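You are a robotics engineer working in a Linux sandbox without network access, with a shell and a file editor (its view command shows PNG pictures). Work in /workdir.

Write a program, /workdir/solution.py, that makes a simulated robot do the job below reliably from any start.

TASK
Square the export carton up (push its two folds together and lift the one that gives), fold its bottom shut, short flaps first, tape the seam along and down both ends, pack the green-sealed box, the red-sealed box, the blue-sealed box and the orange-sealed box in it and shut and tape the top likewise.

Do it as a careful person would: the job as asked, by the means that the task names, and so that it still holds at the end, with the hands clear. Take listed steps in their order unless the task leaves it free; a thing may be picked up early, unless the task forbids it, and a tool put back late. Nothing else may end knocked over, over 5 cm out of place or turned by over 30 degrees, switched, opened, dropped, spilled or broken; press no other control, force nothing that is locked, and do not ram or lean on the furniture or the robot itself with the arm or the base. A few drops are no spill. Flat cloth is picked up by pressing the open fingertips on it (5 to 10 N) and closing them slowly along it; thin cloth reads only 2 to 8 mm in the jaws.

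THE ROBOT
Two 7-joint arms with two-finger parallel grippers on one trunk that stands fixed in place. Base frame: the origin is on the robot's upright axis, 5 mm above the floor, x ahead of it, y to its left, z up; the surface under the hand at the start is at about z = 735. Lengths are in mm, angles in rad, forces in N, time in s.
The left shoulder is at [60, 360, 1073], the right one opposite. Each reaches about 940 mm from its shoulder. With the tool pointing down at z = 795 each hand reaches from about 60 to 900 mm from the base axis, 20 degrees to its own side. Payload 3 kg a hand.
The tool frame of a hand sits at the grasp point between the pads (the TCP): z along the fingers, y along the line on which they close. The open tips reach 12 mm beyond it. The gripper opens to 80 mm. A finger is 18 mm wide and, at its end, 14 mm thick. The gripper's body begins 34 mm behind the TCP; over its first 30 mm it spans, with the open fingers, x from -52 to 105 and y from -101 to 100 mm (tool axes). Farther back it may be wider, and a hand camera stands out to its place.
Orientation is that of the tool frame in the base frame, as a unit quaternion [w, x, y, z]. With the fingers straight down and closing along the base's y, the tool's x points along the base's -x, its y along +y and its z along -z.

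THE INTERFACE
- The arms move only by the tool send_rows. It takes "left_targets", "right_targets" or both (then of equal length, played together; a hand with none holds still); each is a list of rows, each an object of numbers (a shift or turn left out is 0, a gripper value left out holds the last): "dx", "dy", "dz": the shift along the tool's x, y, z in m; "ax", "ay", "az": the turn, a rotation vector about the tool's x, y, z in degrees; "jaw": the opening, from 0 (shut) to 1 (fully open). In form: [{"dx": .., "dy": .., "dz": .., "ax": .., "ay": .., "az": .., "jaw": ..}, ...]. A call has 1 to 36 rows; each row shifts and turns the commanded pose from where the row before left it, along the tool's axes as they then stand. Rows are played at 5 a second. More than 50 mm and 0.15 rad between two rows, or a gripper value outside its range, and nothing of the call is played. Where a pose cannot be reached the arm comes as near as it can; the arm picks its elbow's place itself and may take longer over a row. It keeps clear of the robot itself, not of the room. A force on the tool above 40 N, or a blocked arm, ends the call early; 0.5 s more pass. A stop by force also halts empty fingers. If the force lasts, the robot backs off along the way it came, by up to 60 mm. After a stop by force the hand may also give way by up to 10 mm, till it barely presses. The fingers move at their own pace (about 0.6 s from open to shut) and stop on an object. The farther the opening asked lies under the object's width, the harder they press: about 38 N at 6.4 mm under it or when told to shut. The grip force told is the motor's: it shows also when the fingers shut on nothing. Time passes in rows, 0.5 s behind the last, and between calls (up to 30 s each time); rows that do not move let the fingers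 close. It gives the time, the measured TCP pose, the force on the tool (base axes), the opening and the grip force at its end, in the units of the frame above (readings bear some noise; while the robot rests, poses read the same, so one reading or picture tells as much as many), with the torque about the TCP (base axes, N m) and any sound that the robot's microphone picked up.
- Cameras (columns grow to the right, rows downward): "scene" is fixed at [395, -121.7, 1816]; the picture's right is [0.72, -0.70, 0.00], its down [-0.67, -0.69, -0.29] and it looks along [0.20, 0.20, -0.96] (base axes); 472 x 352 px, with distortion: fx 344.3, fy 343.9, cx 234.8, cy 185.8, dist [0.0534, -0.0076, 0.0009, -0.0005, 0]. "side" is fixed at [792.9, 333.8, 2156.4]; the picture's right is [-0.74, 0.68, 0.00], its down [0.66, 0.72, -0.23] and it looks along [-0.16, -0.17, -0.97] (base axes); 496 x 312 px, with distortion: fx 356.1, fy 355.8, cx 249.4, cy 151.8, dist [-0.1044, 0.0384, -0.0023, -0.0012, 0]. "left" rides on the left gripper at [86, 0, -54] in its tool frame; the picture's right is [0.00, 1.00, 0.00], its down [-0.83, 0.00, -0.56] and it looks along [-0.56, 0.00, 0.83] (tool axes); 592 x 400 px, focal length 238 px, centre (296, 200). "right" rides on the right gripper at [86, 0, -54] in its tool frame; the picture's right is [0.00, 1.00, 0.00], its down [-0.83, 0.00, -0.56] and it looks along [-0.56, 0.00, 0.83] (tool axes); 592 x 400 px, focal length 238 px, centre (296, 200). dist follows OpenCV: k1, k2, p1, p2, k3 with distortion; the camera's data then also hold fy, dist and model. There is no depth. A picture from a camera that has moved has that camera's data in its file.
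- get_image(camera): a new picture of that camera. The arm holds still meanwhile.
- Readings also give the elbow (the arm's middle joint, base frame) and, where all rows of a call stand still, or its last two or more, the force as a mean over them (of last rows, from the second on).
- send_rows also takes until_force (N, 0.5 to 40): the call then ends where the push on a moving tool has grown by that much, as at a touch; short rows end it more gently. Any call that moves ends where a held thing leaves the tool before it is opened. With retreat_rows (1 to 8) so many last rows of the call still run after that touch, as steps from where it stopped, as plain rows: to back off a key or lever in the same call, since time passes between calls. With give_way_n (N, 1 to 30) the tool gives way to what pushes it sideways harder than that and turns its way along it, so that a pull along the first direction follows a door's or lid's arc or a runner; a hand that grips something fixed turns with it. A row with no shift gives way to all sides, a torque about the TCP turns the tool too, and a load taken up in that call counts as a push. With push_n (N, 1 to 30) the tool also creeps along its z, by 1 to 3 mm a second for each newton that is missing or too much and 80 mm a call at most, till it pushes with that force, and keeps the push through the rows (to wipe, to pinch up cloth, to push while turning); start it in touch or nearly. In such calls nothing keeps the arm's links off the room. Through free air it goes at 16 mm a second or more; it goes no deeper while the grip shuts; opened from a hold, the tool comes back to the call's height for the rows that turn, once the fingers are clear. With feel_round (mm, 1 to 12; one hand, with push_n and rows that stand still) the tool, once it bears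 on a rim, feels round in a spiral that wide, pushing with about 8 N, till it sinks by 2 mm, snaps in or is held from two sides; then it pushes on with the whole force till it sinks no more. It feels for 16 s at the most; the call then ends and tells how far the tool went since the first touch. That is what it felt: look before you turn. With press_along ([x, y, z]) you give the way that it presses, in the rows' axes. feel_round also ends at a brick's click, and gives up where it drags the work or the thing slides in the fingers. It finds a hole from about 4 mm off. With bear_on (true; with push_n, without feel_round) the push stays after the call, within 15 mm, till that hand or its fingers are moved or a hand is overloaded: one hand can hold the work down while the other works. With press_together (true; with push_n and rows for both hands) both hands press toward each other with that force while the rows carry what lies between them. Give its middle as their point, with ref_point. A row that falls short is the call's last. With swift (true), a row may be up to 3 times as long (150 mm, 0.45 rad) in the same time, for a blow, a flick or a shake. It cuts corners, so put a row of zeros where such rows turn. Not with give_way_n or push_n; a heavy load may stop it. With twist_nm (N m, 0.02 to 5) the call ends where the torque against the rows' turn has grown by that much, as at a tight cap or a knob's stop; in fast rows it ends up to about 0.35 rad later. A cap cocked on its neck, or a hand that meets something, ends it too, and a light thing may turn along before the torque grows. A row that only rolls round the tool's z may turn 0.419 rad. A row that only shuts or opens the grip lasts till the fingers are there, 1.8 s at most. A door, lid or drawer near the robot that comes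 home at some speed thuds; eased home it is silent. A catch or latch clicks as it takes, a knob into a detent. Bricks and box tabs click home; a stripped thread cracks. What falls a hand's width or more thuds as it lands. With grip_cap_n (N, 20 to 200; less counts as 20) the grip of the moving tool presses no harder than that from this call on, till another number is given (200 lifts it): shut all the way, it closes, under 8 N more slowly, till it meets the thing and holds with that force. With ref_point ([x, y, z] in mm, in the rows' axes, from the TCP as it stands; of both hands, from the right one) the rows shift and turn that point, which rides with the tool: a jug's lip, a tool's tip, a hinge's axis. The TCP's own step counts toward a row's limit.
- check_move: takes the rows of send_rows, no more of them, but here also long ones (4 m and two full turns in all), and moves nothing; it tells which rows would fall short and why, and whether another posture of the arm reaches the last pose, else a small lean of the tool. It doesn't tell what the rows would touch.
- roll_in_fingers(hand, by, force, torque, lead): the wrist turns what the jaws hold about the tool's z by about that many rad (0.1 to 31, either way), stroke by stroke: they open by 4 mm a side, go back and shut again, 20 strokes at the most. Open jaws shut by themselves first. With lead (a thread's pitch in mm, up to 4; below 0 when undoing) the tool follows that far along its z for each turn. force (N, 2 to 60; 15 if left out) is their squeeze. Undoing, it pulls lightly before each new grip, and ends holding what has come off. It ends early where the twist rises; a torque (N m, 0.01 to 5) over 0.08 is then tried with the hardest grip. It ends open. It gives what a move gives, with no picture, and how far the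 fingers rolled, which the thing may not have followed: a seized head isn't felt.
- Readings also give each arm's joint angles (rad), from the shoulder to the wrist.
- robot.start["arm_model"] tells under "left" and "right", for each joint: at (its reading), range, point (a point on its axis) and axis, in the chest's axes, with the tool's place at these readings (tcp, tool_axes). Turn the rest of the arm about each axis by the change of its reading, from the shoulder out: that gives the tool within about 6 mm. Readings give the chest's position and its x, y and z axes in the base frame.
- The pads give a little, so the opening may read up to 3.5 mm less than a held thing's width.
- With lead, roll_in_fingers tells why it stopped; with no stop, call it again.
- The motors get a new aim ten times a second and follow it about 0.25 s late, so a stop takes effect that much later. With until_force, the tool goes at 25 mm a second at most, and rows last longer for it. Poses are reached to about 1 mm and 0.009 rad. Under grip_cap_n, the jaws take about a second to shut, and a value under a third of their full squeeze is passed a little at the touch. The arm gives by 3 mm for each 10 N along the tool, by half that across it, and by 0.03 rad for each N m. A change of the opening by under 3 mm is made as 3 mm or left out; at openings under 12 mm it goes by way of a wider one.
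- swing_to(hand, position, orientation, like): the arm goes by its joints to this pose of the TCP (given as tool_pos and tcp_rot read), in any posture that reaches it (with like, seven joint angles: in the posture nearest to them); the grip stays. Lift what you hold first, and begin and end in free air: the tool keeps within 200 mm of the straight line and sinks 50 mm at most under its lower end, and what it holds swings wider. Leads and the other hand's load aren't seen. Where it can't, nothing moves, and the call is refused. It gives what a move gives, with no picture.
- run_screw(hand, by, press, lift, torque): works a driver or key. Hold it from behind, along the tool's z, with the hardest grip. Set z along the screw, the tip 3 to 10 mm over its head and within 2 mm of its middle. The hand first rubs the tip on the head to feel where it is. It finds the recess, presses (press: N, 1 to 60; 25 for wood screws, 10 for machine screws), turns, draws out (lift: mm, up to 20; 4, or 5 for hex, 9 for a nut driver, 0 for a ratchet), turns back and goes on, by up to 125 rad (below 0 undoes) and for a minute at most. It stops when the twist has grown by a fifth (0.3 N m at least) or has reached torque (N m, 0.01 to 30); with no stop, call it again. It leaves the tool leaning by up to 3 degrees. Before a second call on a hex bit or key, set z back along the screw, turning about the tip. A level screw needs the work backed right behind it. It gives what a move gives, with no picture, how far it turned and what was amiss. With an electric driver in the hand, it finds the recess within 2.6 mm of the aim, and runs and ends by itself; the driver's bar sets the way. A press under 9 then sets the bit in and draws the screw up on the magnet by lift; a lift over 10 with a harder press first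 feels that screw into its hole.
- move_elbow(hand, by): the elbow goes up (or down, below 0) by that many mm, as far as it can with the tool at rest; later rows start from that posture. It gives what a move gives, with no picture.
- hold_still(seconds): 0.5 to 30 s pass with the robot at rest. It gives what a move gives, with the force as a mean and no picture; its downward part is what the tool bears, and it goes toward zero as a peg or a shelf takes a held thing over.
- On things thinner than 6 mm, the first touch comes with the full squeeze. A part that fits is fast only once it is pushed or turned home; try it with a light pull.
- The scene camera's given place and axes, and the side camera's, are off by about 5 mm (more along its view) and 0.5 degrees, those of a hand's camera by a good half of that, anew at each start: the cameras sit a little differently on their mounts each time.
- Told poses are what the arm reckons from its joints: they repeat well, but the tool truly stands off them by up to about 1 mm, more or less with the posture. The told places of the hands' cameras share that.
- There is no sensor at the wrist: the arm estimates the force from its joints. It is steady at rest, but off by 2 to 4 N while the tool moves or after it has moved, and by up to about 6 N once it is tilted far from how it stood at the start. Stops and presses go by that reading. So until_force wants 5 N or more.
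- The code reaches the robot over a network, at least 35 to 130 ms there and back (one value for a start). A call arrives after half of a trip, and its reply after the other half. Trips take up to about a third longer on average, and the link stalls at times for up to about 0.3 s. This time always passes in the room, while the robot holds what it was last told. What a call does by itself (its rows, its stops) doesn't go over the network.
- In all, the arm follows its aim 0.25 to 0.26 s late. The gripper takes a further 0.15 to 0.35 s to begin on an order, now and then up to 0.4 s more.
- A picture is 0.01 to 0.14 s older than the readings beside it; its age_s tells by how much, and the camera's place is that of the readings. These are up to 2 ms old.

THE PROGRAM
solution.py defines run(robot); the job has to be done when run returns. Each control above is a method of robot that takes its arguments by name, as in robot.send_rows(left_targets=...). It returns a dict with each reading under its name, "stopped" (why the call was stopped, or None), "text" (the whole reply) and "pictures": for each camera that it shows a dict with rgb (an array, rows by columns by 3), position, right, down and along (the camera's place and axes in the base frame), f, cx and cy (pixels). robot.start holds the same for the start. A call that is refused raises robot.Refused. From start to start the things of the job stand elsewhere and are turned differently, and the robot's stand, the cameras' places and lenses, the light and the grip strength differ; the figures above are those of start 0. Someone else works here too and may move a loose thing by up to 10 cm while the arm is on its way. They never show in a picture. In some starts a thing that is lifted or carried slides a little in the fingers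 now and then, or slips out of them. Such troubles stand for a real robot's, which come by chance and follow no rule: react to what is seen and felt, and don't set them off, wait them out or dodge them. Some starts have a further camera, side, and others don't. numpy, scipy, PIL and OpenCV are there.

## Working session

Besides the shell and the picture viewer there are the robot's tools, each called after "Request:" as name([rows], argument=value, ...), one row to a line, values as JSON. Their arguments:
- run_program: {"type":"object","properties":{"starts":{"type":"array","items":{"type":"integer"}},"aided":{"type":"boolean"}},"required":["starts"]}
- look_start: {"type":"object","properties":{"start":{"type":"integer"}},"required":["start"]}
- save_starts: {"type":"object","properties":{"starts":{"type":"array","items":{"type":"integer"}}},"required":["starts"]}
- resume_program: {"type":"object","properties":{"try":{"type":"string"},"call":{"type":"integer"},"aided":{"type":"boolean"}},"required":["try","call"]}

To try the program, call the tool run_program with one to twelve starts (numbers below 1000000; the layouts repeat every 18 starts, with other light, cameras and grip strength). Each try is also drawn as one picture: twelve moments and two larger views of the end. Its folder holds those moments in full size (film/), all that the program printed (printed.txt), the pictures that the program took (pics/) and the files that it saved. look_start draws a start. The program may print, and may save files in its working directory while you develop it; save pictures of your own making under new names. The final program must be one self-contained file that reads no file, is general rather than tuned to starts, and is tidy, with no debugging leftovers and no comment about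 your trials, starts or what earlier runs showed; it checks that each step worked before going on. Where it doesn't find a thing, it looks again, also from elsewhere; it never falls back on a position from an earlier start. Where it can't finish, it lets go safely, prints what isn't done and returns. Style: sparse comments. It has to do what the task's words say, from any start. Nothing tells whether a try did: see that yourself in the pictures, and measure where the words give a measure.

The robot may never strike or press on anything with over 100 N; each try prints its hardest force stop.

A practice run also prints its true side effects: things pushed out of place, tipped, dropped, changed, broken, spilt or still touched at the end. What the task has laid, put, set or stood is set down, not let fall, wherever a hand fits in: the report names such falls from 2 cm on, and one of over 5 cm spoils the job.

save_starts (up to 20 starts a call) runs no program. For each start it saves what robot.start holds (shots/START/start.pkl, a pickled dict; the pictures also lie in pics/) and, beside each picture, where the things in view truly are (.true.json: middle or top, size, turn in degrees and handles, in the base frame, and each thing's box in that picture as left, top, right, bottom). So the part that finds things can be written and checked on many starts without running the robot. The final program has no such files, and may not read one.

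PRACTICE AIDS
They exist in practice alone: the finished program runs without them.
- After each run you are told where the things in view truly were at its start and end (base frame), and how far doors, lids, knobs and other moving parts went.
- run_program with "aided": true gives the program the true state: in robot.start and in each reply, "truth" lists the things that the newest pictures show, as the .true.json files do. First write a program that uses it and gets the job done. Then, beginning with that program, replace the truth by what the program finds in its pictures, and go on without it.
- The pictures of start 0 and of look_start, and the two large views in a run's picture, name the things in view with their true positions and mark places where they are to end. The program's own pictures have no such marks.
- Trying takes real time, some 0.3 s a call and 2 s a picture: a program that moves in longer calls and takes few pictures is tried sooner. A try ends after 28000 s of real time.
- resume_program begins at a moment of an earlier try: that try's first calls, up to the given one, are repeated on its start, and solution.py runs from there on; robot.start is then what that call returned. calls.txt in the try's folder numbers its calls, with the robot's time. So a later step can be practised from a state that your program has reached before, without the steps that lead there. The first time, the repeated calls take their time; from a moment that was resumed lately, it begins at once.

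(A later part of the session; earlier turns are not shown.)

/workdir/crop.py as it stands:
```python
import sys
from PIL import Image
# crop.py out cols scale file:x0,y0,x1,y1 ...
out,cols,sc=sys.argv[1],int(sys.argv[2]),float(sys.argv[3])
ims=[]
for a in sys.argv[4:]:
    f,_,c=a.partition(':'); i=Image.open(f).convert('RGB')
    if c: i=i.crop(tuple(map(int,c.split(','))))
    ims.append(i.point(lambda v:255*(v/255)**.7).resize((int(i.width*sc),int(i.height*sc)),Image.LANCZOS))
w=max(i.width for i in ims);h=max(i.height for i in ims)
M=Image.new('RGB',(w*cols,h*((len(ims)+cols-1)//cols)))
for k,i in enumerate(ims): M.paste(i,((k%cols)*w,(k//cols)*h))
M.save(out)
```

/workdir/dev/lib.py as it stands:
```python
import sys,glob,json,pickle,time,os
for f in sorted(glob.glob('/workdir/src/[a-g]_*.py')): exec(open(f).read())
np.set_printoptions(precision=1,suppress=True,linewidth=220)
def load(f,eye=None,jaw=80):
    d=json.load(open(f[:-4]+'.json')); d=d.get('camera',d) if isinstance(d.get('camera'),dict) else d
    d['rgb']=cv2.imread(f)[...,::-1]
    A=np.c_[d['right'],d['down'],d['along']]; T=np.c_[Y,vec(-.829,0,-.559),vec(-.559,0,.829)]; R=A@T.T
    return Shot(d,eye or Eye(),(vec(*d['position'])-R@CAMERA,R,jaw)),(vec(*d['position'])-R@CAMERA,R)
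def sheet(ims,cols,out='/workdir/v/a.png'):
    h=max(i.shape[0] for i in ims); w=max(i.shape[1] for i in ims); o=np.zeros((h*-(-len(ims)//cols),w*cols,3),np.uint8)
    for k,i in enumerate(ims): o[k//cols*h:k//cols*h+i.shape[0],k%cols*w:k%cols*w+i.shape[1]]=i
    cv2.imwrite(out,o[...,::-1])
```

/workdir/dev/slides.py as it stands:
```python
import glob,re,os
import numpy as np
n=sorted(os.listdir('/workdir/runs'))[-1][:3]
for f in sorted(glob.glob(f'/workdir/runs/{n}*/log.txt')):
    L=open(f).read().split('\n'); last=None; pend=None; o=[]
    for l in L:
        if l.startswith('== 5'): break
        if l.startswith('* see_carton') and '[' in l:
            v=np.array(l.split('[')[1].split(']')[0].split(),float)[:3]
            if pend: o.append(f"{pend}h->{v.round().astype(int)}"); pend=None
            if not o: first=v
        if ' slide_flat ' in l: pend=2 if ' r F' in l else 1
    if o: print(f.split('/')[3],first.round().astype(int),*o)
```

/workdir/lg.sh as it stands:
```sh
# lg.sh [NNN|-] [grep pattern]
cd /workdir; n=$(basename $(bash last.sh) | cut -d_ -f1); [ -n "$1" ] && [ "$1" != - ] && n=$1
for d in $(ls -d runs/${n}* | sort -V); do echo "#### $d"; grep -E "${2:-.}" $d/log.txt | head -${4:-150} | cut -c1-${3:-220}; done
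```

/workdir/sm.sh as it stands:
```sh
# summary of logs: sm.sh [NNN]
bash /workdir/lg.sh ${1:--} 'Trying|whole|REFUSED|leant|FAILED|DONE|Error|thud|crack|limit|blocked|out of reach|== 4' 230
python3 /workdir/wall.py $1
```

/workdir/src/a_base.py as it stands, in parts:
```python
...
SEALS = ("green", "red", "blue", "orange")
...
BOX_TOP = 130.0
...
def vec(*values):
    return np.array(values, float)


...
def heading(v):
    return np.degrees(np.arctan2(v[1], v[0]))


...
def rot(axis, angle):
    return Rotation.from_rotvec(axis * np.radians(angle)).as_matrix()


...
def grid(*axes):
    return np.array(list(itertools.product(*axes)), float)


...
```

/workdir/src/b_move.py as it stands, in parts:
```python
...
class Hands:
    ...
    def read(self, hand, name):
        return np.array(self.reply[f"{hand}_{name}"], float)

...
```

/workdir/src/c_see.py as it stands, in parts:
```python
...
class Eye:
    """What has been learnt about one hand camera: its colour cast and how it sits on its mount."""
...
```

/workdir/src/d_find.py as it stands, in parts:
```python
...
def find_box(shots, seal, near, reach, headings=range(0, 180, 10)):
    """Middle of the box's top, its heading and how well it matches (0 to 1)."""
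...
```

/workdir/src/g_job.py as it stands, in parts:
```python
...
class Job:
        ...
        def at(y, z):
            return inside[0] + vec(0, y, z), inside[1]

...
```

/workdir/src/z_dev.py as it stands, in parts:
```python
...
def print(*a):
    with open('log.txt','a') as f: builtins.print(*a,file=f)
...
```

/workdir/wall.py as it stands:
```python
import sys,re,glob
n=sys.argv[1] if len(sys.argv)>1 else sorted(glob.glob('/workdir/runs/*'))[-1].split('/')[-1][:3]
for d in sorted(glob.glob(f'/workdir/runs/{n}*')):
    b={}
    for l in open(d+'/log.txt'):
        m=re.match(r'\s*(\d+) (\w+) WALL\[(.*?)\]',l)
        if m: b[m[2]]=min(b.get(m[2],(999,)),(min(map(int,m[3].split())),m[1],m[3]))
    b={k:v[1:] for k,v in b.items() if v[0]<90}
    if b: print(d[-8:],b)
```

Request:
run_program(starts=[111,115,103,108,114], aided=true)

```text
start 111: the program ran to its end; ended at 83 s after 68 calls; force stops 0; side effects: none; picture: runs/114_start111/film.png
truly, at the start (base frame, mm): green-sealed box middle [578.0, -248.0, 799.0], turned -39.0 degrees; export carton inside top [527.0, 258.0, 810.0], turned -102.0 degrees; red-sealed box middle [616.0, -204.0, 799.0], turned -39.0 degrees; blue-sealed box middle [652.0, -158.0, 799.0], turned -39.0 degrees; orange-sealed box middle [690.0, -114.0, 799.0], turned -39.0 degrees; export carton left bottom flap middle [494.0, 296.0, 740.0], turned to 0.0 degrees (shut 90.0, open 0.0); export carton front bottom flap middle [483.0, 267.0, 734.0], turned to 0.0 degrees (shut 90.0, open 0.0); export carton back bottom flap middle [452.0, 121.0, 743.0], turned to 0.0 degrees (shut 90.0, open 0.0); ribbed foam stand middle [633.0, -181.0, 749.0], turned -39.0 degrees; export carton left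 wall middle [601.0, 273.0, 740.0], turned to 2.0 degrees (shut 90.0, open 0.0); export carton right bottom flap middle [449.0, 91.0, 736.0], turned to -0.0 degrees (shut 90.0, open 0.0); export carton back wall middle [563.0, 97.0, 743.0], turned to 178.0 degrees (shut 90.0, open 0.0); export carton right wall middle [557.0, 67.0, 736.0], turned to 2.0 degrees (shut 90.0, open 0.0); export carton left top flap middle [709.0, 250.0, 740.0], turned to 0.0 degrees (shut 90.0, open 0.0); export carton front top flap middle [706.0, 219.0, 734.0], turned to 0.0 degrees (shut 90.0, open 0.0); export carton back top flap middle [674.0, 73.0, 743.0], turned to 0.0 degrees (shut 90.0, open 0.0)
truly, at the end (base frame, mm): export carton middle [595.0, 243.0, 734.0], turned -102.0 degrees; green-sealed box middle [578.0, -248.0, 799.0], turned -39.0 degrees; export carton inside top [527.0, 258.0, 810.0], turned -102.0 degrees; red-sealed box middle [616.0, -204.0, 799.0], turned -39.0 degrees; blue-sealed box middle [652.0, -158.0, 799.0], turned -39.0 degrees; orange-sealed box middle [690.0, -114.0, 799.0], turned -39.0 degrees; ribbed foam stand middle [633.0, -181.0, 749.0], turned -39.0 degrees; export carton left bottom flap middle [494.0, 296.0, 740.0], turned to 0.0 degrees (shut 90.0, open 0.0); export carton front bottom flap middle [483.0, 267.0, 734.0], turned to 0.0 degrees (shut 90.0, open 0.0); export carton left wall middle [601.0, 273.0, 740.0], turned to 2.0 degrees (shut 90.0, open 0.0); red tape gun middle [529.0, 484.0, 761.0], turned 15.0 degrees; export carton back bottom flap middle [452.0, 121.0, 743.0], turned to 0.0 degrees (shut 90.0, open 0.0); export carton back wall middle [563.0, 97.0, 743.0], turned to 178.0 degrees (shut 90.0, open 0.0); export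 carton left top flap middle [708.0, 250.0, 740.0], turned to 0.0 degrees (shut 90.0, open 0.0)
truly, parts that move: export carton left bottom flap turns from 90 (shut) to 0 (open) degrees: 0 at the start, 0 to 0 on the way, 0 at the end; export carton front bottom flap turns from 90 (shut) to 0 (open) degrees: 0 at the start, 0 to 0 on the way, 0 at the end; export carton back bottom flap turns from 90 (shut) to 0 (open) degrees: 0 at the start, 0 to 0 on the way, 0 at the end; export carton left wall turns from 90 (shut) to 0 (open) degrees: 2 at the start, 2 to 2 on the way, 2 at the end; export carton right bottom flap turns from 90 (shut) to 0 (open) degrees: -0 at the start, -0 to -0 on the way, -0 at the end; export carton back wall turns from 90 (shut) to 0 (open) degrees: 178 at the start, 178 to 178 on the way, 178 at the end; export carton right wall turns from 90 (shut) to 0 (open) degrees: 2 at the start, 2 to 2 on the way, 2 at the end; export carton left top flap turns from 90 (shut) to 0 (open) degrees: 0 at the start, 0 to 0 on the way, 0 at the end

start 115: the program ran to its end; ended at 1062 s after 520 calls; force stops 0; side effects: none; picture: runs/114_start115/film.png
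truly, at the start (base frame, mm): green-sealed box middle [684.0, -241.0, 803.0], turned 103.0 degrees; export carton inside top [646.0, 157.0, 814.0], turned 166.0 degrees; red-sealed box middle [627.0, -252.0, 803.0], turned 103.0 degrees; blue-sealed box middle [571.0, -267.0, 803.0], turned 103.0 degrees; orange-sealed box middle [514.0, -277.0, 803.0], turned 103.0 degrees; export carton back wall middle [484.0, 127.0, 746.0], turned to 178.0 degrees (shut 90.0, open 0.0); export carton back top flap middle [456.0, 17.0, 746.0], turned to 0.0 degrees (shut 90.0, open 0.0); export carton right top flap middle [427.0, 28.0, 740.0], turned to -0.0 degrees (shut 90.0, open 0.0); export carton back bottom flap middle [512.0, 237.0, 746.0], turned to 0.0 degrees (shut 90.0, open 0.0); export carton front top flap middle [601.0, -20.0, 737.0], turned to 0.0 degrees (shut 90.0, open 0.0); export carton left wall middle [658.0, 83.0, 744.0], turned to 2.0 degrees (shut 90.0, open 0.0); export carton left top flap middle [631.0, -24.0, 744.0], turned to 0.0 degrees (shut 90.0, open 0.0); ribbed foam stand middle [599.0, -260.0, 753.0], turned 103.0 degrees; export carton front bottom flap middle [657.0, 200.0, 737.0], turned to 0.0 degrees (shut 90.0, open 0.0); export carton left bottom flap middle [685.0, 189.0, 744.0], turned to 0.0 degrees (shut 90.0, open 0.0); red tape gun middle [573.0, 388.0, 765.0], turned 17.0 degrees
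truly, at the end (base frame, mm): export carton middle [408.0, -27.0, 813.0], turned 147.0 degrees; green-sealed box middle [484.0, 86.0, 806.0], turned 147.0 degrees; export carton inside top [450.0, 38.0, 743.0], turned 147.0 degrees; red-sealed box middle [471.0, 65.0, 806.0], turned 147.0 degrees; blue-sealed box middle [458.0, 43.0, 806.0], turned 147.0 degrees; orange-sealed box middle [432.0, 4.0, 806.0], turned 147.0 degrees; export carton front top flap middle [429.0, 5.0, 888.0], turned to 90.3 degrees (shut 90.0, open 0.0); export carton back top flap middle [468.0, 72.0, 889.0], turned to 90.2 degrees (shut 90.0, open 0.0); export carton left top flap middle [506.0, 1.0, 885.0], turned to 90.0 degrees (shut 90.0, open 0.0); export carton right top flap middle [391.0, 77.0, 885.0], turned to 90.0 degrees (shut 90.0, open 0.0); export carton back wall middle [489.0, 104.0, 813.0], turned to 91.1 degrees (shut 90.0, open 0.0); export carton right wall middle [359.0, 97.0, 813.0], turned to 88.9 degrees (shut 90.0, open 0.0); export carton left wall middle [538.0, -19.0, 813.0], turned to 88.9 degrees (shut 90.0, open 0.0); export carton front bottom flap middle [429.0, 5.0, 737.0], turned to 90.0 degrees (shut 90.0, open 0.0); export carton back bottom flap middle [468.0, 72.0, 737.0], turned to 90.0 degrees (shut 90.0, open 0.0); export carton left bottom flap middle [506.0, 1.0, 741.0], turned to 89.7 degrees (shut 90.0, open 0.0)
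truly, parts that move: export carton back wall turns from 90 (shut) to 0 (open) degrees: 178 at the start, 45 to 178 on the way, 91.1 at the end; export carton back top flap turns from 90 (shut) to 0 (open) degrees: 0 at the start, -91.8 to 90.3 on the way, 90.2 at the end; export carton right top flap turns from 90 (shut) to 0 (open) degrees: -0 at the start, -0 to 96 on the way, 90 at the end; export carton back bottom flap turns from 90 (shut) to 0 (open) degrees: 0 at the start, -91.7 to 90.3 on the way, 90 at the end; export carton front top flap turns from 90 (shut) to 0 (open) degrees: 0 at the start, -91.3 to 90.3 on the way, 90.3 at the end; export carton left wall turns from 90 (shut) to 0 (open) degrees: 2 at the start, 2 to 135 on the way, 88.9 at the end; export carton left top flap turns from 90 (shut) to 0 (open) degrees: 0 at the start, 0 to 95.5 on the way, 90 at the end; export carton front bottom flap turns from 90 (shut) to 0 (open) degrees: 0 at the start, -91.2 to 90.3 on the way, 90 at the end

start 103: the program ran to its end; ended at 1017 s after 490 calls; force stops 4, the hardest at 56 N; side effects: none; picture: runs/114_start103/film.png
truly, at the start (base frame, mm): green-sealed box middle [616.0, -224.0, 816.0], turned 15.0 degrees; export carton inside top [741.0, 217.0, 827.0], turned 178.0 degrees; red-sealed box middle [603.0, -168.0, 816.0], turned 15.0 degrees; blue-sealed box middle [586.0, -112.0, 816.0], turned 15.0 degrees; orange-sealed box middle [573.0, -56.0, 816.0], turned 15.0 degrees; export carton right bottom flap middle [563.0, 263.0, 753.0], turned to -0.0 degrees (shut 90.0, open 0.0); export carton back bottom flap middle [593.0, 266.0, 760.0], turned to 0.0 degrees (shut 90.0, open 0.0); export carton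 right wall middle [559.0, 153.0, 753.0], turned to 2.0 degrees (shut 90.0, open 0.0); export carton back wall middle [589.0, 152.0, 760.0], turned to 178.0 degrees (shut 90.0, open 0.0); export carton right top flap middle [556.0, 43.0, 753.0], turned to -0.0 degrees (shut 90.0, open 0.0); export carton back top flap middle [586.0, 38.0, 760.0], turned to 0.0 degrees (shut 90.0, open 0.0); ribbed foam stand middle [594.0, -140.0, 766.0], turned 15.0 degrees; export carton front bottom flap middle [743.0, 261.0, 751.0], turned to 0.0 degrees (shut 90.0, open 0.0); export carton left bottom flap middle [773.0, 256.0, 757.0], turned to 0.0 degrees (shut 90.0, open 0.0); export carton left wall middle [769.0, 146.0, 757.0], turned to 2.0 degrees (shut 90.0, open 0.0)
truly, at the end (base frame, mm): export carton middle [473.0, 140.0, 826.0], turned 162.0 degrees; green-sealed box middle [516.0, 263.0, 819.0], turned 162.0 degrees; export carton inside top [497.0, 213.0, 757.0], turned 162.0 degrees; red-sealed box middle [507.0, 231.0, 819.0], turned 162.0 degrees; blue-sealed box middle [492.0, 189.0, 819.0], turned 162.0 degrees; orange-sealed box middle [487.0, 165.0, 819.0], turned 162.0 degrees; export carton front top flap middle [464.0, 112.0, 926.0], turned to -51.7 degrees (shut 90.0, open 0.0); export carton back top flap middle [526.0, 316.0, 926.0], turned to -51.3 degrees (shut 90.0, open 0.0); export carton left top flap middle [596.0, 181.0, 936.0], turned to 1.3 degrees (shut 90.0, open 0.0); ribbed foam stand middle [594.0, -140.0, 766.0], turned 15.0 degrees; export carton right top flap middle [394.0, 247.0, 936.0], turned to -0.0 degrees (shut 90.0, open 0.0); export carton left wall middle [597.0, 181.0, 826.0], turned to 88.5 degrees (shut 90.0, open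 0.0); export carton back wall middle [517.0, 287.0, 826.0], turned to 91.5 degrees (shut 90.0, open 0.0); export carton right wall middle [394.0, 247.0, 826.0], turned to 88.5 degrees (shut 90.0, open 0.0); export carton front bottom flap middle [485.0, 176.0, 751.0], turned to 90.0 degrees (shut 90.0, open 0.0); export carton left bottom flap middle [560.0, 192.0, 754.0], turned to 89.7 degrees (shut 90.0, open 0.0)
truly, parts that move: export carton right bottom flap turns from 90 (shut) to 0 (open) degrees: -0 at the start, -0 to 143.6 on the way, 89.9 at the end; export carton back bottom flap turns from 90 (shut) to 0 (open) degrees: 0 at the start, -92.3 to 90.3 on the way, 90 at the end; export carton right wall turns from 90 (shut) to 0 (open) degrees: 2 at the start, 2 to 88.9 on the way, 88.5 at the end; export carton back wall turns from 90 (shut) to 0 (open) degrees: 178 at the start, 45 to 178 on the way, 91.5 at the end; export carton right top flap turns from 90 (shut) to 0 (open) degrees: -0 at the start, -0 to 0.1 on the way, -0 at the end; export carton back top flap turns from 90 (shut) to 0 (open) degrees: 0 at the start, -92 to 1.6 on the way, -51.3 at the end; export carton front bottom flap turns from 90 (shut) to 0 (open) degrees: 0 at the start, -92.4 to 90.3 on the way, 90 at the end; export carton left bottom flap turns from 90 (shut) to 0 (open) degrees: 0 at the start, 0 to 141.3 on the way, 89.7 at the end

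start 108: the program ran to its end; ended at 1153 s after 567 calls; force stops 0; side effects: none; picture: runs/114_start108/film.png
truly, at the start (base frame, mm): green-sealed box middle [736.0, -183.0, 812.0], turned 87.0 degrees; export carton inside top [621.0, 240.0, 823.0], turned -119.0 degrees; red-sealed box middle [678.0, -178.0, 812.0], turned 87.0 degrees; blue-sealed box middle [620.0, -177.0, 812.0], turned 87.0 degrees; orange-sealed box middle [562.0, -172.0, 812.0], turned 87.0 degrees; ribbed foam stand middle [649.0, -178.0, 761.0], turned 87.0 degrees; export carton back bottom flap middle [510.0, 131.0, 755.0], turned to 0.0 degrees (shut 90.0, open 0.0); export carton right bottom flap middle [499.0, 102.0, 749.0], turned to -0.0 degrees (shut 90.0, open 0.0); export carton back wall middle [609.0, 76.0, 755.0], turned to 178.0 degrees (shut 90.0, open 0.0); export carton right wall middle [595.0, 49.0, 749.0], turned to 2.0 degrees (shut 90.0, open 0.0); export carton front bottom flap middle [582.0, 262.0, 746.0], turned to 0.0 degrees (shut 90.0, open 0.0); export carton left bottom flap middle [600.0, 286.0, 753.0], turned to 0.0 degrees (shut 90.0, open 0.0); export carton back top flap middle [709.0, 21.0, 755.0], turned to 0.0 degrees (shut 90.0, open 0.0); export carton left wall middle [696.0, 233.0, 753.0], turned to 2.0 degrees (shut 90.0, open 0.0)
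truly, at the end (base frame, mm): export carton middle [448.0, 5.0, 822.0], turned 157.0 degrees; green-sealed box middle [504.0, 128.0, 815.0], turned 157.0 degrees; red-sealed box middle [495.0, 105.0, 815.0], turned -23.0 degrees; blue-sealed box middle [485.0, 82.0, 815.0], turned -23.0 degrees; orange-sealed box middle [467.0, 39.0, 815.0], turned -23.0 degrees; export carton back top flap middle [493.0, 112.0, 897.0], turned to 90.2 degrees (shut 90.0, open 0.0); export carton front top flap middle [463.0, 40.0, 897.0], turned to 90.2 degrees (shut 90.0, open 0.0); export carton right top flap middle [415.0, 103.0, 894.0], turned to 89.9 degrees (shut 90.0, open 0.0); export carton left top flap middle [541.0, 49.0, 894.0], turned to 89.9 degrees (shut 90.0, open 0.0); export carton back wall middle [509.0, 147.0, 822.0], turned to 90.3 degrees (shut 90.0, open 0.0); export carton right wall middle [380.0, 118.0, 822.0], turned to 89.7 degrees (shut 90.0, open 0.0); export carton left wall middle [577.0, 34.0, 822.0], turned to 89.7 degrees (shut 90.0, open 0.0); export carton back bottom flap middle [493.0, 112.0, 746.0], turned to 90.0 degrees (shut 90.0, open 0.0); export carton front bottom flap middle [463.0, 40.0, 746.0], turned to 90.0 degrees (shut 90.0, open 0.0); export carton left bottom flap middle [541.0, 49.0, 750.0], turned to 89.7 degrees (shut 90.0, open 0.0); ribbed foam stand middle [649.0, -178.0, 761.0], turned 87.0 degrees
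truly, parts that move: export carton back bottom flap turns from 90 (shut) to 0 (open) degrees: 0 at the start, -92.2 to 90.3 on the way, 90 at the end; export carton right bottom flap turns from 90 (shut) to 0 (open) degrees: -0 at the start, -0.2 to 141.1 on the way, 89.7 at the end; export carton back wall turns from 90 (shut) to 0 (open) degrees: 178 at the start, 45 to 178 on the way, 90.3 at the end; export carton right wall turns from 90 (shut) to 0 (open) degrees: 2 at the start, 2 to 135 on the way, 89.7 at the end; export carton front bottom flap turns from 90 (shut) to 0 (open) degrees: 0 at the start, -91.2 to 90.3 on the way, 90 at the end; export carton left bottom flap turns from 90 (shut) to 0 (open) degrees: 0 at the start, 0 to 139.6 on the way, 89.7 at the end; export carton back top flap turns from 90 (shut) to 0 (open) degrees: 0 at the start, -91.6 to 90.3 on the way, 90.2 at the end; export carton left wall turns from 90 (shut) to 0 (open) degrees: 2 at the start, 2 to 135 on the way, 89.7 at the end

start 114: the program ran to its end; ended at 685 s after 362 calls; force stops 0; side effects: ship gun on the floor; picture: runs/114_start114/film.png
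truly, at the start (base frame, mm): green-sealed box middle [840.0, 66.0, 807.0], turned 176.0 degrees; export carton inside top [631.0, 143.0, 818.0], turned 177.0 degrees; red-sealed box middle [834.0, 9.0, 807.0], turned 176.0 degrees; blue-sealed box middle [831.0, -49.0, 807.0], turned 176.0 degrees; orange-sealed box middle [825.0, -107.0, 807.0], turned 176.0 degrees; export carton left bottom flap middle [663.0, 182.0, 748.0], turned to 0.0 degrees (shut 90.0, open 0.0); export carton front bottom flap middle [633.0, 187.0, 742.0], turned to 0.0 degrees (shut 90.0, open 0.0); export carton back bottom flap middle [484.0, 196.0, 751.0], turned to 0.0 degrees (shut 90.0, open 0.0); export carton front top flap middle [620.0, -40.0, 742.0], turned to 0.0 degrees (shut 90.0, open 0.0); export carton back top flap middle [471.0, -31.0, 751.0], turned to 0.0 degrees (shut 90.0, open 0.0); export carton left top flap middle [651.0, -38.0, 748.0], turned to 0.0 degrees (shut 90.0, open 0.0); export carton left wall middle [657.0, 72.0, 748.0], turned to 2.0 degrees (shut 90.0, open 0.0); export carton back wall middle [477.0, 82.0, 751.0], turned to 178.0 degrees (shut 90.0, open 0.0); export carton right top flap middle [441.0, -26.0, 744.0], turned to -0.0 degrees (shut 90.0, open 0.0); red tape gun middle [819.0, 391.0, 769.0], turned -1.0 degrees; export carton right wall middle [447.0, 84.0, 744.0], turned to 2.0 degrees (shut 90.0, open 0.0)
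truly, at the end (base frame, mm): export carton middle [499.0, -46.0, 891.0], turned -9.0 degrees; green-sealed box middle [840.0, 66.0, 807.0], turned 176.0 degrees; export carton inside top [510.0, 30.0, 961.0], turned -9.0 degrees; red-sealed box middle [834.0, 9.0, 807.0], turned 176.0 degrees; blue-sealed box middle [831.0, -49.0, 807.0], turned 176.0 degrees; orange-sealed box middle [825.0, -107.0, 807.0], turned 176.0 degrees; export carton back bottom flap middle [517.0, 68.0, 967.0], turned to 90.2 degrees (shut 90.0, open 0.0); export carton right bottom flap middle [579.0, 20.0, 963.0], turned to 90.0 degrees (shut 90.0, open 0.0); export carton back wall middle [523.0, 106.0, 891.0], turned to 90.5 degrees (shut 90.0, open 0.0); export carton left bottom flap middle [443.0, 40.0, 963.0], turned to 90.0 degrees (shut 90.0, open 0.0); export carton front bottom flap middle [504.0, -8.0, 967.0], turned to 90.3 degrees (shut 90.0, open 0.0); export carton right wall middle [616.0, 14.0, 891.0], turned to 89.5 degrees (shut 90.0, open 0.0); export carton left wall middle [405.0, 46.0, 891.0], turned to 89.5 degrees (shut 90.0, open 0.0); export carton back top flap middle [523.0, 105.0, 778.0], turned to 1.5 degrees (shut 90.0, open 0.0); export carton right top flap middle [616.0, 14.0, 782.0], turned to -0.1 degrees (shut 90.0, open 0.0); export carton left top flap middle [406.0, 46.0, 782.0], turned to 1.3 degrees (shut 90.0, open 0.0)
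truly, parts that move: export carton left bottom flap turns from 90 (shut) to 0 (open) degrees: 0 at the start, 0 to 139.9 on the way, 90 at the end; export carton front bottom flap turns from 90 (shut) to 0 (open) degrees: 0 at the start, -91.7 to 90.3 on the way, 90.3 at the end; export carton back bottom flap turns from 90 (shut) to 0 (open) degrees: 0 at the start, -91.5 to 90.3 on the way, 90.2 at the end; export carton front top flap turns from 90 (shut) to 0 (open) degrees: 0 at the start, 0 to 3.1 on the way, 1 at the end; export carton back top flap turns from 90 (shut) to 0 (open) degrees: 0 at the start, 0 to 1.5 on the way, 1.5 at the end; export carton left top flap turns from 90 (shut) to 0 (open) degrees: 0 at the start, 0 to 1.4 on the way, 1.3 at the end; export carton left wall turns from 90 (shut) to 0 (open) degrees: 2 at the start, 2 to 135 on the way, 89.5 at the end; export carton back wall turns from 90 (shut) to 0 (open) degrees: 178 at the start, 45 to 178 on the way, 90.5 at the end
```

```bash
cd /workdir && bash sm.sh | grep -v "row 1 " | cut -c1-200 | head -50; python3 dev/slides.py
```

```text
#### runs/114_start103
== 4 square the carton up call 41 t 56.9 [495. 200. -24.]
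  73 open_carton l F[-1 2 0] w79.6 r F[-1 0 1] w60.1 near[-161 -5 5] far[198 -3 11] L[-173 17] R[157 97] th2 stopped in row 17 (left hand): the force on the tool passed its limit at 41 N (the readings
Trying to square the carton up: the fold slipped off the finger
  111 open_carton l F[-2 2 0] w79.6 r F[-1 0 1] w78.1 near[-160 -4 5] far[199 -1 11] L[-172 17] R[157 102] th2 stopped in row 18 (right hand): the force on the tool passed its limit at 41 N (the readi
Trying to square the carton up: the fold slipped off the finger
Trying to pack the green-sealed box: stopped in row 6 (right hand): the held thing left the tool; the commanded pose is now the measured one
  460 pack r F[-1 0 5] w24.1  stopped in row 10 (right hand): the force on the tool passed its limit at 40 N (the readings are from after the stop)
  461 pack r F[-2 0 8] w24.1  stopped in row 5 (right hand): the force on the tool passed its limit at 56 N (the readings are from after the stop)
Trying to pack the orange-sealed box: stopped in row 5 (right hand): the force on the tool passed its limit at 56 N (the readings are from after the stop); the commanded pose is now the measured one
Trying to pack the orange-sealed box: the orange-sealed box is not in view
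Trying to pack the orange-sealed box: the orange-sealed box is not in view
Trying to pack the orange-sealed box: the orange-sealed box is not in view
Trying to pack the orange-sealed box: the orange-sealed box is not in view
Trying to pack the orange-sealed box: the orange-sealed box is not in view
FAILED pack the orange-sealed box
#### runs/114_start108
== 4 square the carton up call 41 t 58.1 [480.  80. -24.]
Trying to tape the top: the tape does not stick to the carton's end
DONE t 1153.4
#### runs/114_start111
* see_box ? KeyError('orange')
Trying to find the boxes: the orange-sealed box is not in view
Trying to find the boxes: the green-sealed box is not in view
* see_box ? KeyError('orange')
Trying to find the boxes: the orange-sealed box is not in view
Trying to find the boxes: the red-sealed box is not in view
Trying to find the boxes: no sealed box is in view
* see_box ? KeyError('orange')
Trying to find the boxes: the orange-sealed box is not in view
FAILED find the boxes
#### runs/114_start114
  39 overview r F[1 2 -1] w80.0  right hand out of reach, approached as far as the arm can: row 2 (row 2: the arm is stretched; short by 9.0 mm and 0.0 rad)
== 4 square the carton up call 42 t 58.8 [510.  40. -12.]
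  234 put_gun_back swing l F[-2 -2 -2] w0.0 c[1 0 1] yaw1   heard: thud stopped (left hand): the held thing left the tool
Trying to tape the bottom: stopped (left hand): the held thing left the tool; the commanded pose is now the measured one
  235 back_off l F[-2 -3 -1] w20.0  heard: thud, thud
Trying to tape the bottom: the tape gun is not in view
Trying to tape the bottom: the tape gun is not in view
Trying to tape the bottom: the tape gun is not in view
Trying to tape the bottom: the tape gun is not in view
Trying to tape the bottom: the tape gun is not in view
FAILED tape the bottom
#### runs/114_start115
== 4 square the carton up call 41 t 54.9 [450.  40. -32.]
DONE t 1062.3
start115 {'stations': ('257', '35 83 352'), 'check_tape': ('253', '34 82 353')}
114_start103 [ 664  149 -182] 2h->[ 503  200 -138] 2h->[ 501  199 -138] 2h->[ 501  198 -138]
114_start108 [ 646  140 -119] 2h->[ 585  177 -119]
114_start114 [ 551   78 -183] 2h->[ 543  121 -124]
114_start115 [ 557  108 -194] 2h->[ 580  104 -139]
```

```bash
cd /workdir && cat src/c_see.py | sed -n 1,75p; sed -n '/^def find_box/,/^def tape_tint/p' src/d_find.py; ls runs/114_start111/pics | grep png | tr '\n' ' '
```

```text
# ---------------------------------------------------------------- seeing

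COLOUR_BLEED = 0.8


class Eye:
    """What has been learnt about one hand camera: its colour cast and how it sits on its mount."""

    def __init__(self):
        self.gain = None
        self.mount = np.zeros(6)


class Shot:
    """A hand camera's picture, white-balanced on the blue table."""

    def __init__(self, picture, eye, hand):
        self.eye = eye
        self.place = vec(*picture["position"])
        self.axes = np.c_[picture["right"], picture["down"], picture["along"]]
        self.focal, self.middle = picture["f"], vec(picture["cx"], picture["cy"]) - 0.5
        rgb = cv2.GaussianBlur(np.asarray(picture["rgb"], np.float32), (0, 0), 0.7) + 8
        if eye.gain is None:
            ratio = rgb[..., 0] / rgb[..., 2]
            table = np.median(rgb[ratio < np.percentile(ratio, 40)], axis=0)
            eye.gain = np.float32(vec(0.85, 1.0, 1.14) * table[1] / table)
        self.rgb = rgb * eye.gain
        red, green, blue = np.log(self.rgb).transpose(2, 0, 1)
        self.warm, self.green, self.light = red - blue, green - (red + blue) / 2, green
        self.masks = {"brown": np.clip((self.warm + 0.3) / 0.7, 0, 1), "red": np.clip(self.green / -0.33, 0, 1)}
        self.open = np.zeros(rgb.shape[:2], np.float32)
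        self.open[2:-14, 2:-2] = 1
        position, turn, jaw = hand
        finger = np.r_[grid((-12, 11), (-3, 17), (-8, 13)), grid((-14, 14), (2, 31), (-36,))] + Y * jaw / 2
        for side in (1, -1):
            self.leave_out(position + finger * vec(1, side, 1) @ turn.T)

    def pixels(self, points, mount=None):
        mount = self.eye.mount if mount is None else mount
        seen = (points - self.place) @ self.axes - mount[:3]
        seen = seen @ Rotation.from_rotvec(np.radians(mount[3:])).as_matrix()
        return seen[..., :2] / np.maximum(seen[..., 2:], 1) * self.focal + self.middle

    def at(self, image, points):
        return sample(image, self.pixels(points))

    def leave_out(self, faces):
        cv2.fillConvexPoly(self.open, cv2.convexHull(np.int32(self.pixels(faces.reshape(-1, 3)))), 0)


def sample(image, pixels):
    return ndimage.map_coordinates(image, [pixels[..., 1], pixels[..., 0]], order=1)


def block(low, high):
    corners = grid(*zip(low, high))
    return corners[[[0, 1, 3, 2], [4, 5, 7, 6], [0, 1, 5, 4], [2, 3, 7, 6], [0, 2, 6, 4], [1, 3, 7, 5]]]


def carton_faces(corner, flaps):
    """Both faces of all panels; x along the long walls, y to the top. Flaps: bottom, then top; long first."""
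    slant = WIDTH * vec(cos(corner), 0, sin(corner))
    folds = np.array([0 * X, LENGTH * X, LENGTH * X + slant, slant]) - (LENGTH * X + slant) / 2
    faces = []
    for i in range(4):
        a, b = folds[i], folds[(i + 1) % 4]
        along = unit(b - a)
        out = vec(along[2], 0, -along[0])
        a, b = a + out * BOARD / 2, b + out * BOARD / 2
        hinge = HEIGHT / 2 - BOARD * (i % 2)
        panels = [(a - Y * hinge, b - Y * hinge, 2 * hinge * Y, out)]
        for end, fold in ((-Y, flaps[i]), (Y, flaps[4 + i])):
            panels.append((a + end * hinge + along * BOARD, b + end * hinge - along * BOARD,
                           FLAP * (end * cos(fold) - out * sin(fold)), out * cos(fold) + end * sin(fold)))
        for p, q, span, normal in panels:
def find_box(shots, seal, near, reach, headings=range(0, 180, 10)):
    """Middle of the box's top, its heading and how well it matches (0 to 1)."""
    spots = grid(np.arange(-77.5, 78, 5), np.arange(-17.5, 18, 5), (0,))
    top, middle = abs(spots[:, 1]) < 12, abs(spots[:, 0]) < 25
    spots[:, 1] *= 1.25
    tints = [seal_mask(shot, seal) for shot in shots]
    whites = [np.clip(1.3 - (abs(shot.warm) + abs(shot.green)) * 4, 0, 1) * shot.open for shot in shots]

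    def best(places, turns):
        found = []
        for turn in turns:
            points, score = places[:, None] + spots @ rot(Z, turn).T, 0
            for shot, tint, white in zip(shots, tints, whites):
                pixels = shot.pixels(points)
                ends, sides = pixels[:, top & ~middle], pixels[:, ~top & ~middle]
                contrast = sample(shot.light, ends).mean(axis=1) - sample(shot.light, sides).mean(axis=1)
                score = score + (sample(tint, pixels[:, top & middle]).mean(axis=1) * sample(white, ends).mean(axis=1)
                                 * np.tanh(np.maximum(contrast + 0.1, 0) * 2))
            found.append((places[score.argmax()], turn, score.max() / len(shots)))
        return max(found, key=lambda entry: entry[2])

    steps = np.arange(-reach, reach + 1, 6)
    places = near + grid(steps, steps, (0,))
    tinted = sum(shot.at(cv2.blur(tint, (5, 5)), places) for shot, tint in zip(shots, tints))
    place, turn, _ = best(places[np.argsort(-tinted)[:300]], headings)
    steps = np.arange(-5, 6, 2)
    return best(place + grid(steps, steps, (0,)), turn + steps)


def fit_box(shot, top, turn):
    ends = np.array([block((23 * side, -12.5, 0), (82.5 * side, 12.5, 0))[4] for side in (1, -1)])

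    def model(state):
        return Site(*state, top[2]).world(ends)

    guess, palest = vec(*top[:2], turn), shot.rgb.min(axis=2)
    shot.masks["white"] = np.clip(2 * palest / shot.at(palest, model(guess).mean(axis=1)).mean() - 1, 0, 1)
    state = fit([shot], "white", model, guess, (4, 4, 3))[0]
    return vec(*state[:2], top[2]), state[2]


def tape_tint(shot, site, points):
000_left.png 000_right.png 000_scene.png 000_side.png 006_left.png 007_right.png 009_left.png 010_right.png 013_left.png 014_right.png 019_left.png 020_right.png 030_left.png 034_left.png 042_right.png 046_right.png 052_right.png 055_right.png 060_right.png 064_right.png 067_right.png 071_right.png 074_right.png 078_right.png 081_right.png 
```

```bash
cd /workdir && sed -n '/^def seal_mask/,/^def find_box/p' src/d_find.py; P=runs/114_start111/pics; python3 crop.py v/a.png 2 1 $P/042_right.png $P/046_right.png $P/055_right.png $P/064_right.png; grep -E "see_box" runs/114_start111/log.txt | cut -c1-100
```

```text
def seal_mask(shot, seal):
    tint = {"green": shot.green / 0.4, "red": shot.green / -0.3, "blue": (shot.warm + 0.3) / -0.3,
            "orange": (shot.warm - 2 * abs(shot.green)) / 0.7}[seal]
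    return np.clip(tint, 0, 1) * shot.open


def find_box(shots, seal, near, reach, headings=range(0, 180, 10)):
* see_box p12 m0.98 green [577 -247 862 141] err [ 1.6  0.4 -0.5]
* see_box p12 m0.73 red [614 -203 862 141] err [ 1.9  0.1 -0.5]
* see_box p12 m1.00 blue [650 -157 862 141] err [ 1.7  0.7 -0.5]
* see_box ? KeyError('orange')
* see_box p14 m1.00 green [577 -247 862 141] err [ 1.6  0.4 -0.5]
* see_box p16 m0.93 green [577 -246 862 141] err [ 2.1 -0.3 -0.5]
* see_box p16 m0.95 red [616 -203 862 141] err [ 0.8 -0.4 -0.5]
* see_box p16 m1.00 blue [650 -157 862 141] err [ 2.   0.1 -0.5]
* see_box ? KeyError('orange')
* see_box p18 m1.00 green [577 -247 862 141] err [ 0.9 -0.1 -0.5]
* see_box p18 m1.00 red [616 -203 862 141] err [ 0.8 -0.4 -0.5]
* see_box p21 m0.98 green [577 -247 862 141] err [ 1.8  0.1 -0.5]
* see_box p21 m0.84 red [615 -203 862 141] err [ 1.3  0.2 -0.5]
* see_box p21 m1.00 blue [651 -157 862 140] err [ 1.5  0.4 -0.5]
* see_box ? KeyError('orange')
```

View /workdir/v/a.png

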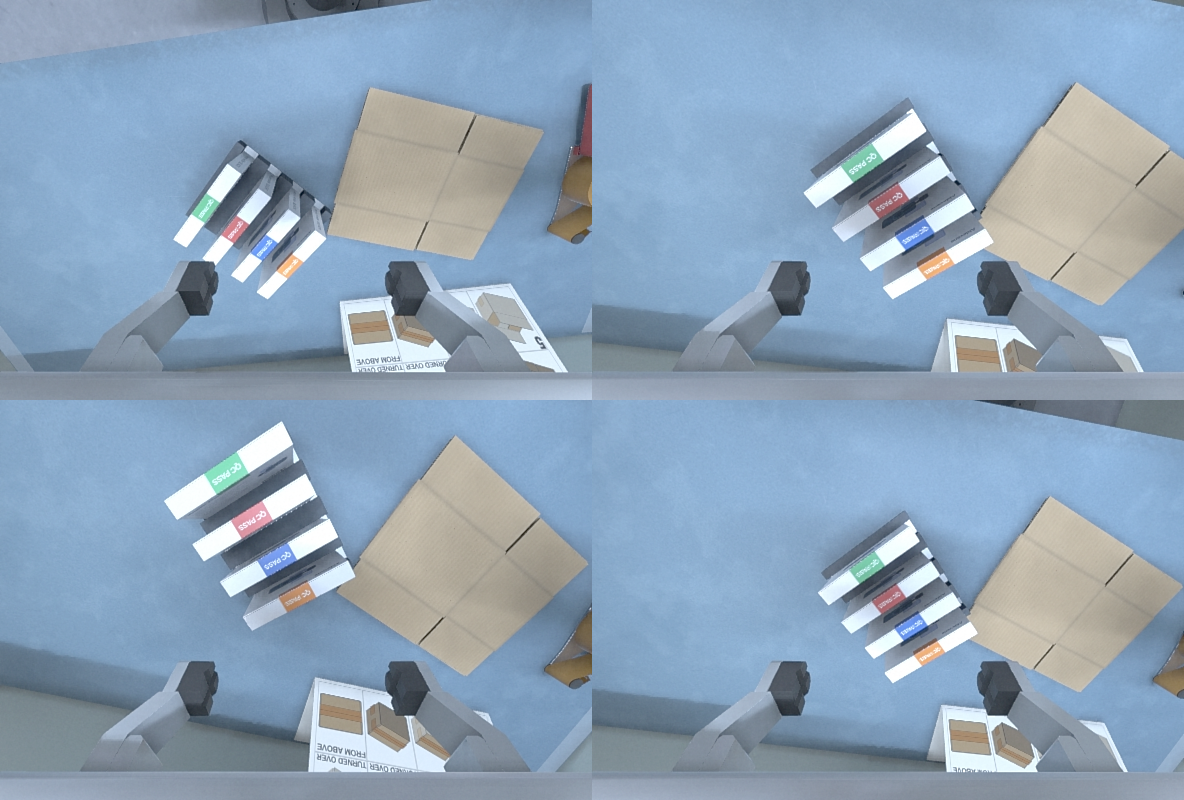

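```bash
cd /workdir && cat > dev/boxset.py <<'EOF'
# views of the boxes in the stand, with true places
exec(open('/workdir/dev/lib.py').read())
import re
sys.path.insert(0,'/workdir/dev')
def views():
    best={}
    for d in sorted(glob.glob('/workdir/runs/0[789]*_*')+glob.glob('/workdir/runs/1*_*')):
        if os.path.exists(d+'/state2.pkl') and os.path.exists(d+'/state0.pkl'): best[d.split('start')[1]]=d
    for s,d in best.items():
        st=pickle.load(open(d+'/state2.pkl','rb'))[2]; e=Eye(); e.gain=st['eyes']['right']['gain']; e.mount=st['eyes']['right']['mount']
        T={}
        for f in sorted(glob.glob(d+'/see[0-9].pkl')): T.update(pickle.load(open(f,'rb'))[-1])
        T={k:vec(*T[k+'-sealed box']['centre'])+63*Z for k in SEALS if k+'-sealed box' in T}
        ps=sorted(p for p in glob.glob(d+'/pics/*.png') if not p.split('/')[-1].startswith('000'))
        ps=[p for p in ps[8:22] if 'right' in p]; ps=ps if s=='111' else ps[:2]
        if len(T)==4: yield s,[load(p,e)[0] for p in ps],T,st['table']
if __name__=='__main__':
    for s,shots,T,table in views():
        o=[]
        for i,sh in enumerate(shots):
            r=[find_box([sh],k,vec(650,-150,table+BOX_TOP),350) for k in SEALS]
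            o.append(' '.join(f"{100*x[2]:2.0f}{'!' if np.linalg.norm(x[0]-T[k])>15 else ' '}" for x,k in zip(r,SEALS)))
        print(f'{s:>3}',' | '.join(o))
EOF
time python3 dev/boxset.py
```

```text
  3 51  83  72  74  | 75  80  70  82 
  4  4! 51  72  80  | 53  84  66  76 
  6 59  79  69  77  | 65  71  62  67 
  7 40  78  64  73  | 80  84  69  31!
 10 77  75  54  55  | 78  78  58  55 
 11 86  86  74  83  | 84  85  72  86 
 12  5! 49  69  77  | 78  81  67  75 
  5 73  80  58  62  | 51  76  43  40 
  8 72  81  64  26! | 74  81  67  63 
  9 82  84  75  50  | 77  88  72  81 
 13 79  86  77  86  | 63  80  74  83 
 14 11  43  77  88  | 76  83  72  79 
 15 86  86  75  82  | 82  89  73  81 
 16 74  76  58  50  | 76  80  75  78 
 17 82  81  67  66  | 86  89  73  84 
 36 62  68  64  68  | 73  79  63  49 
 37  3! 84  72  77  | 78  83  71  77 
 38 61  66  53  70  | 76  61  62  72 
 40  4! 34  68  80  | 49  85  68  79 
 43 24  52  40  52  | 60  73  39  20!
 49 83  87  80  86  | 79  88  73  80 
 56 73  76  71  79  | 83  73  69  80 
 61 56  83  71  79  | 76  79  67  61 
 65 84  83  74  75  | 83  85  75  81 
 67 75  82  74  83  | 66  76  70  80 
 70 76  83  69  74  | 74  81  69  79 
113 71  39  46  53  | 73  77  53  56 
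117 85  86  45  25! | 87  92  82  87 
 21 80  84  72  75  | 78  84  74  82 
 28 59  58  48  29  | 82  83  76  66 
 30 80  85  76  83  | 76  84  71  78 
  1  7  85  77  79  | 78  83  72  75 
103 77  84  74  83  | 75  84  68  73 
108 61  77  72  69  | 73  78  65  63 
111 33  46  30  26  | 37  74  46  30  | 26  10! 21  34  | 28  32  39  73  | 47  66  48  36  | 49  68  37  28  | 67  67  57  54  | 41  31  19  23  | 19  10! 16  26! | 68  73  56  50  | 38  70  41  29 
114 51  81  69  82  | 62  86  72  78 
115 22  80  67  77  | 74  77  64  59 
real	0m47.684s
user	0m46.432s
sys	0m0.516s
```

```bash
cd /workdir && cat > /tmp/a.py <<'EOF'
__name__='x'; exec(open('/workdir/dev/boxset.py').read())
D={k:[] for k in SEALS+('white','table')}
for s,shots,T,table in views():
    turn=heading(T['green']-T['blue'])+90
    for sh in shots:
        for k in SEALS:
            for n,g in((k,grid((-20,-10,0,10,20),(-8,0,8),(0,))),('white',grid((-70,-50,50,70),(-4,0,4),(0,)))):
                P=T[k]+g@rot(Z,turn).T
                if sh.at(sh.open,P).min()>.9: D[n].append((np.median(sh.at(sh.warm,P)),np.median(sh.at(sh.green,P)),np.median(sh.at(sh.light,P))-np.median(sh.light),s=='111'))
        D['table'].append((np.median(sh.warm[50:250,:200]),np.median(sh.green[50:250,:200]),0,s=='111'))
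im=np.full((500,900,3),255,np.uint8); C=dict(green=(0,160,0),red=(220,0,0),blue=(0,0,255),orange=(255,140,0),white=(120,120,120),table=(0,200,200))
P=lambda w,g:(int(450+300*w),int(250-300*g))
for w in np.arange(-1.5,1.6,.5): cv2.line(im,P(w,-1),P(w,1),(220,220,220))
for g in np.arange(-.75,.8,.25): cv2.line(im,P(-2,g),P(2,g),(220,220,220))
for k,v in D.items():
    for w,g,l,b in v: cv2.circle(im,P(w,g),4 if b else 2,C[k],1 if b else -1)
print(np.percentile([x[2] for x in D['white']],[0,2,10,50,100])*100)
cv2.imwrite('/workdir/v/a.png',im[...,::-1])
EOF
python3 /tmp/a.py
```

```text
[32.4 40.  47.4 57.7 80.6]
```

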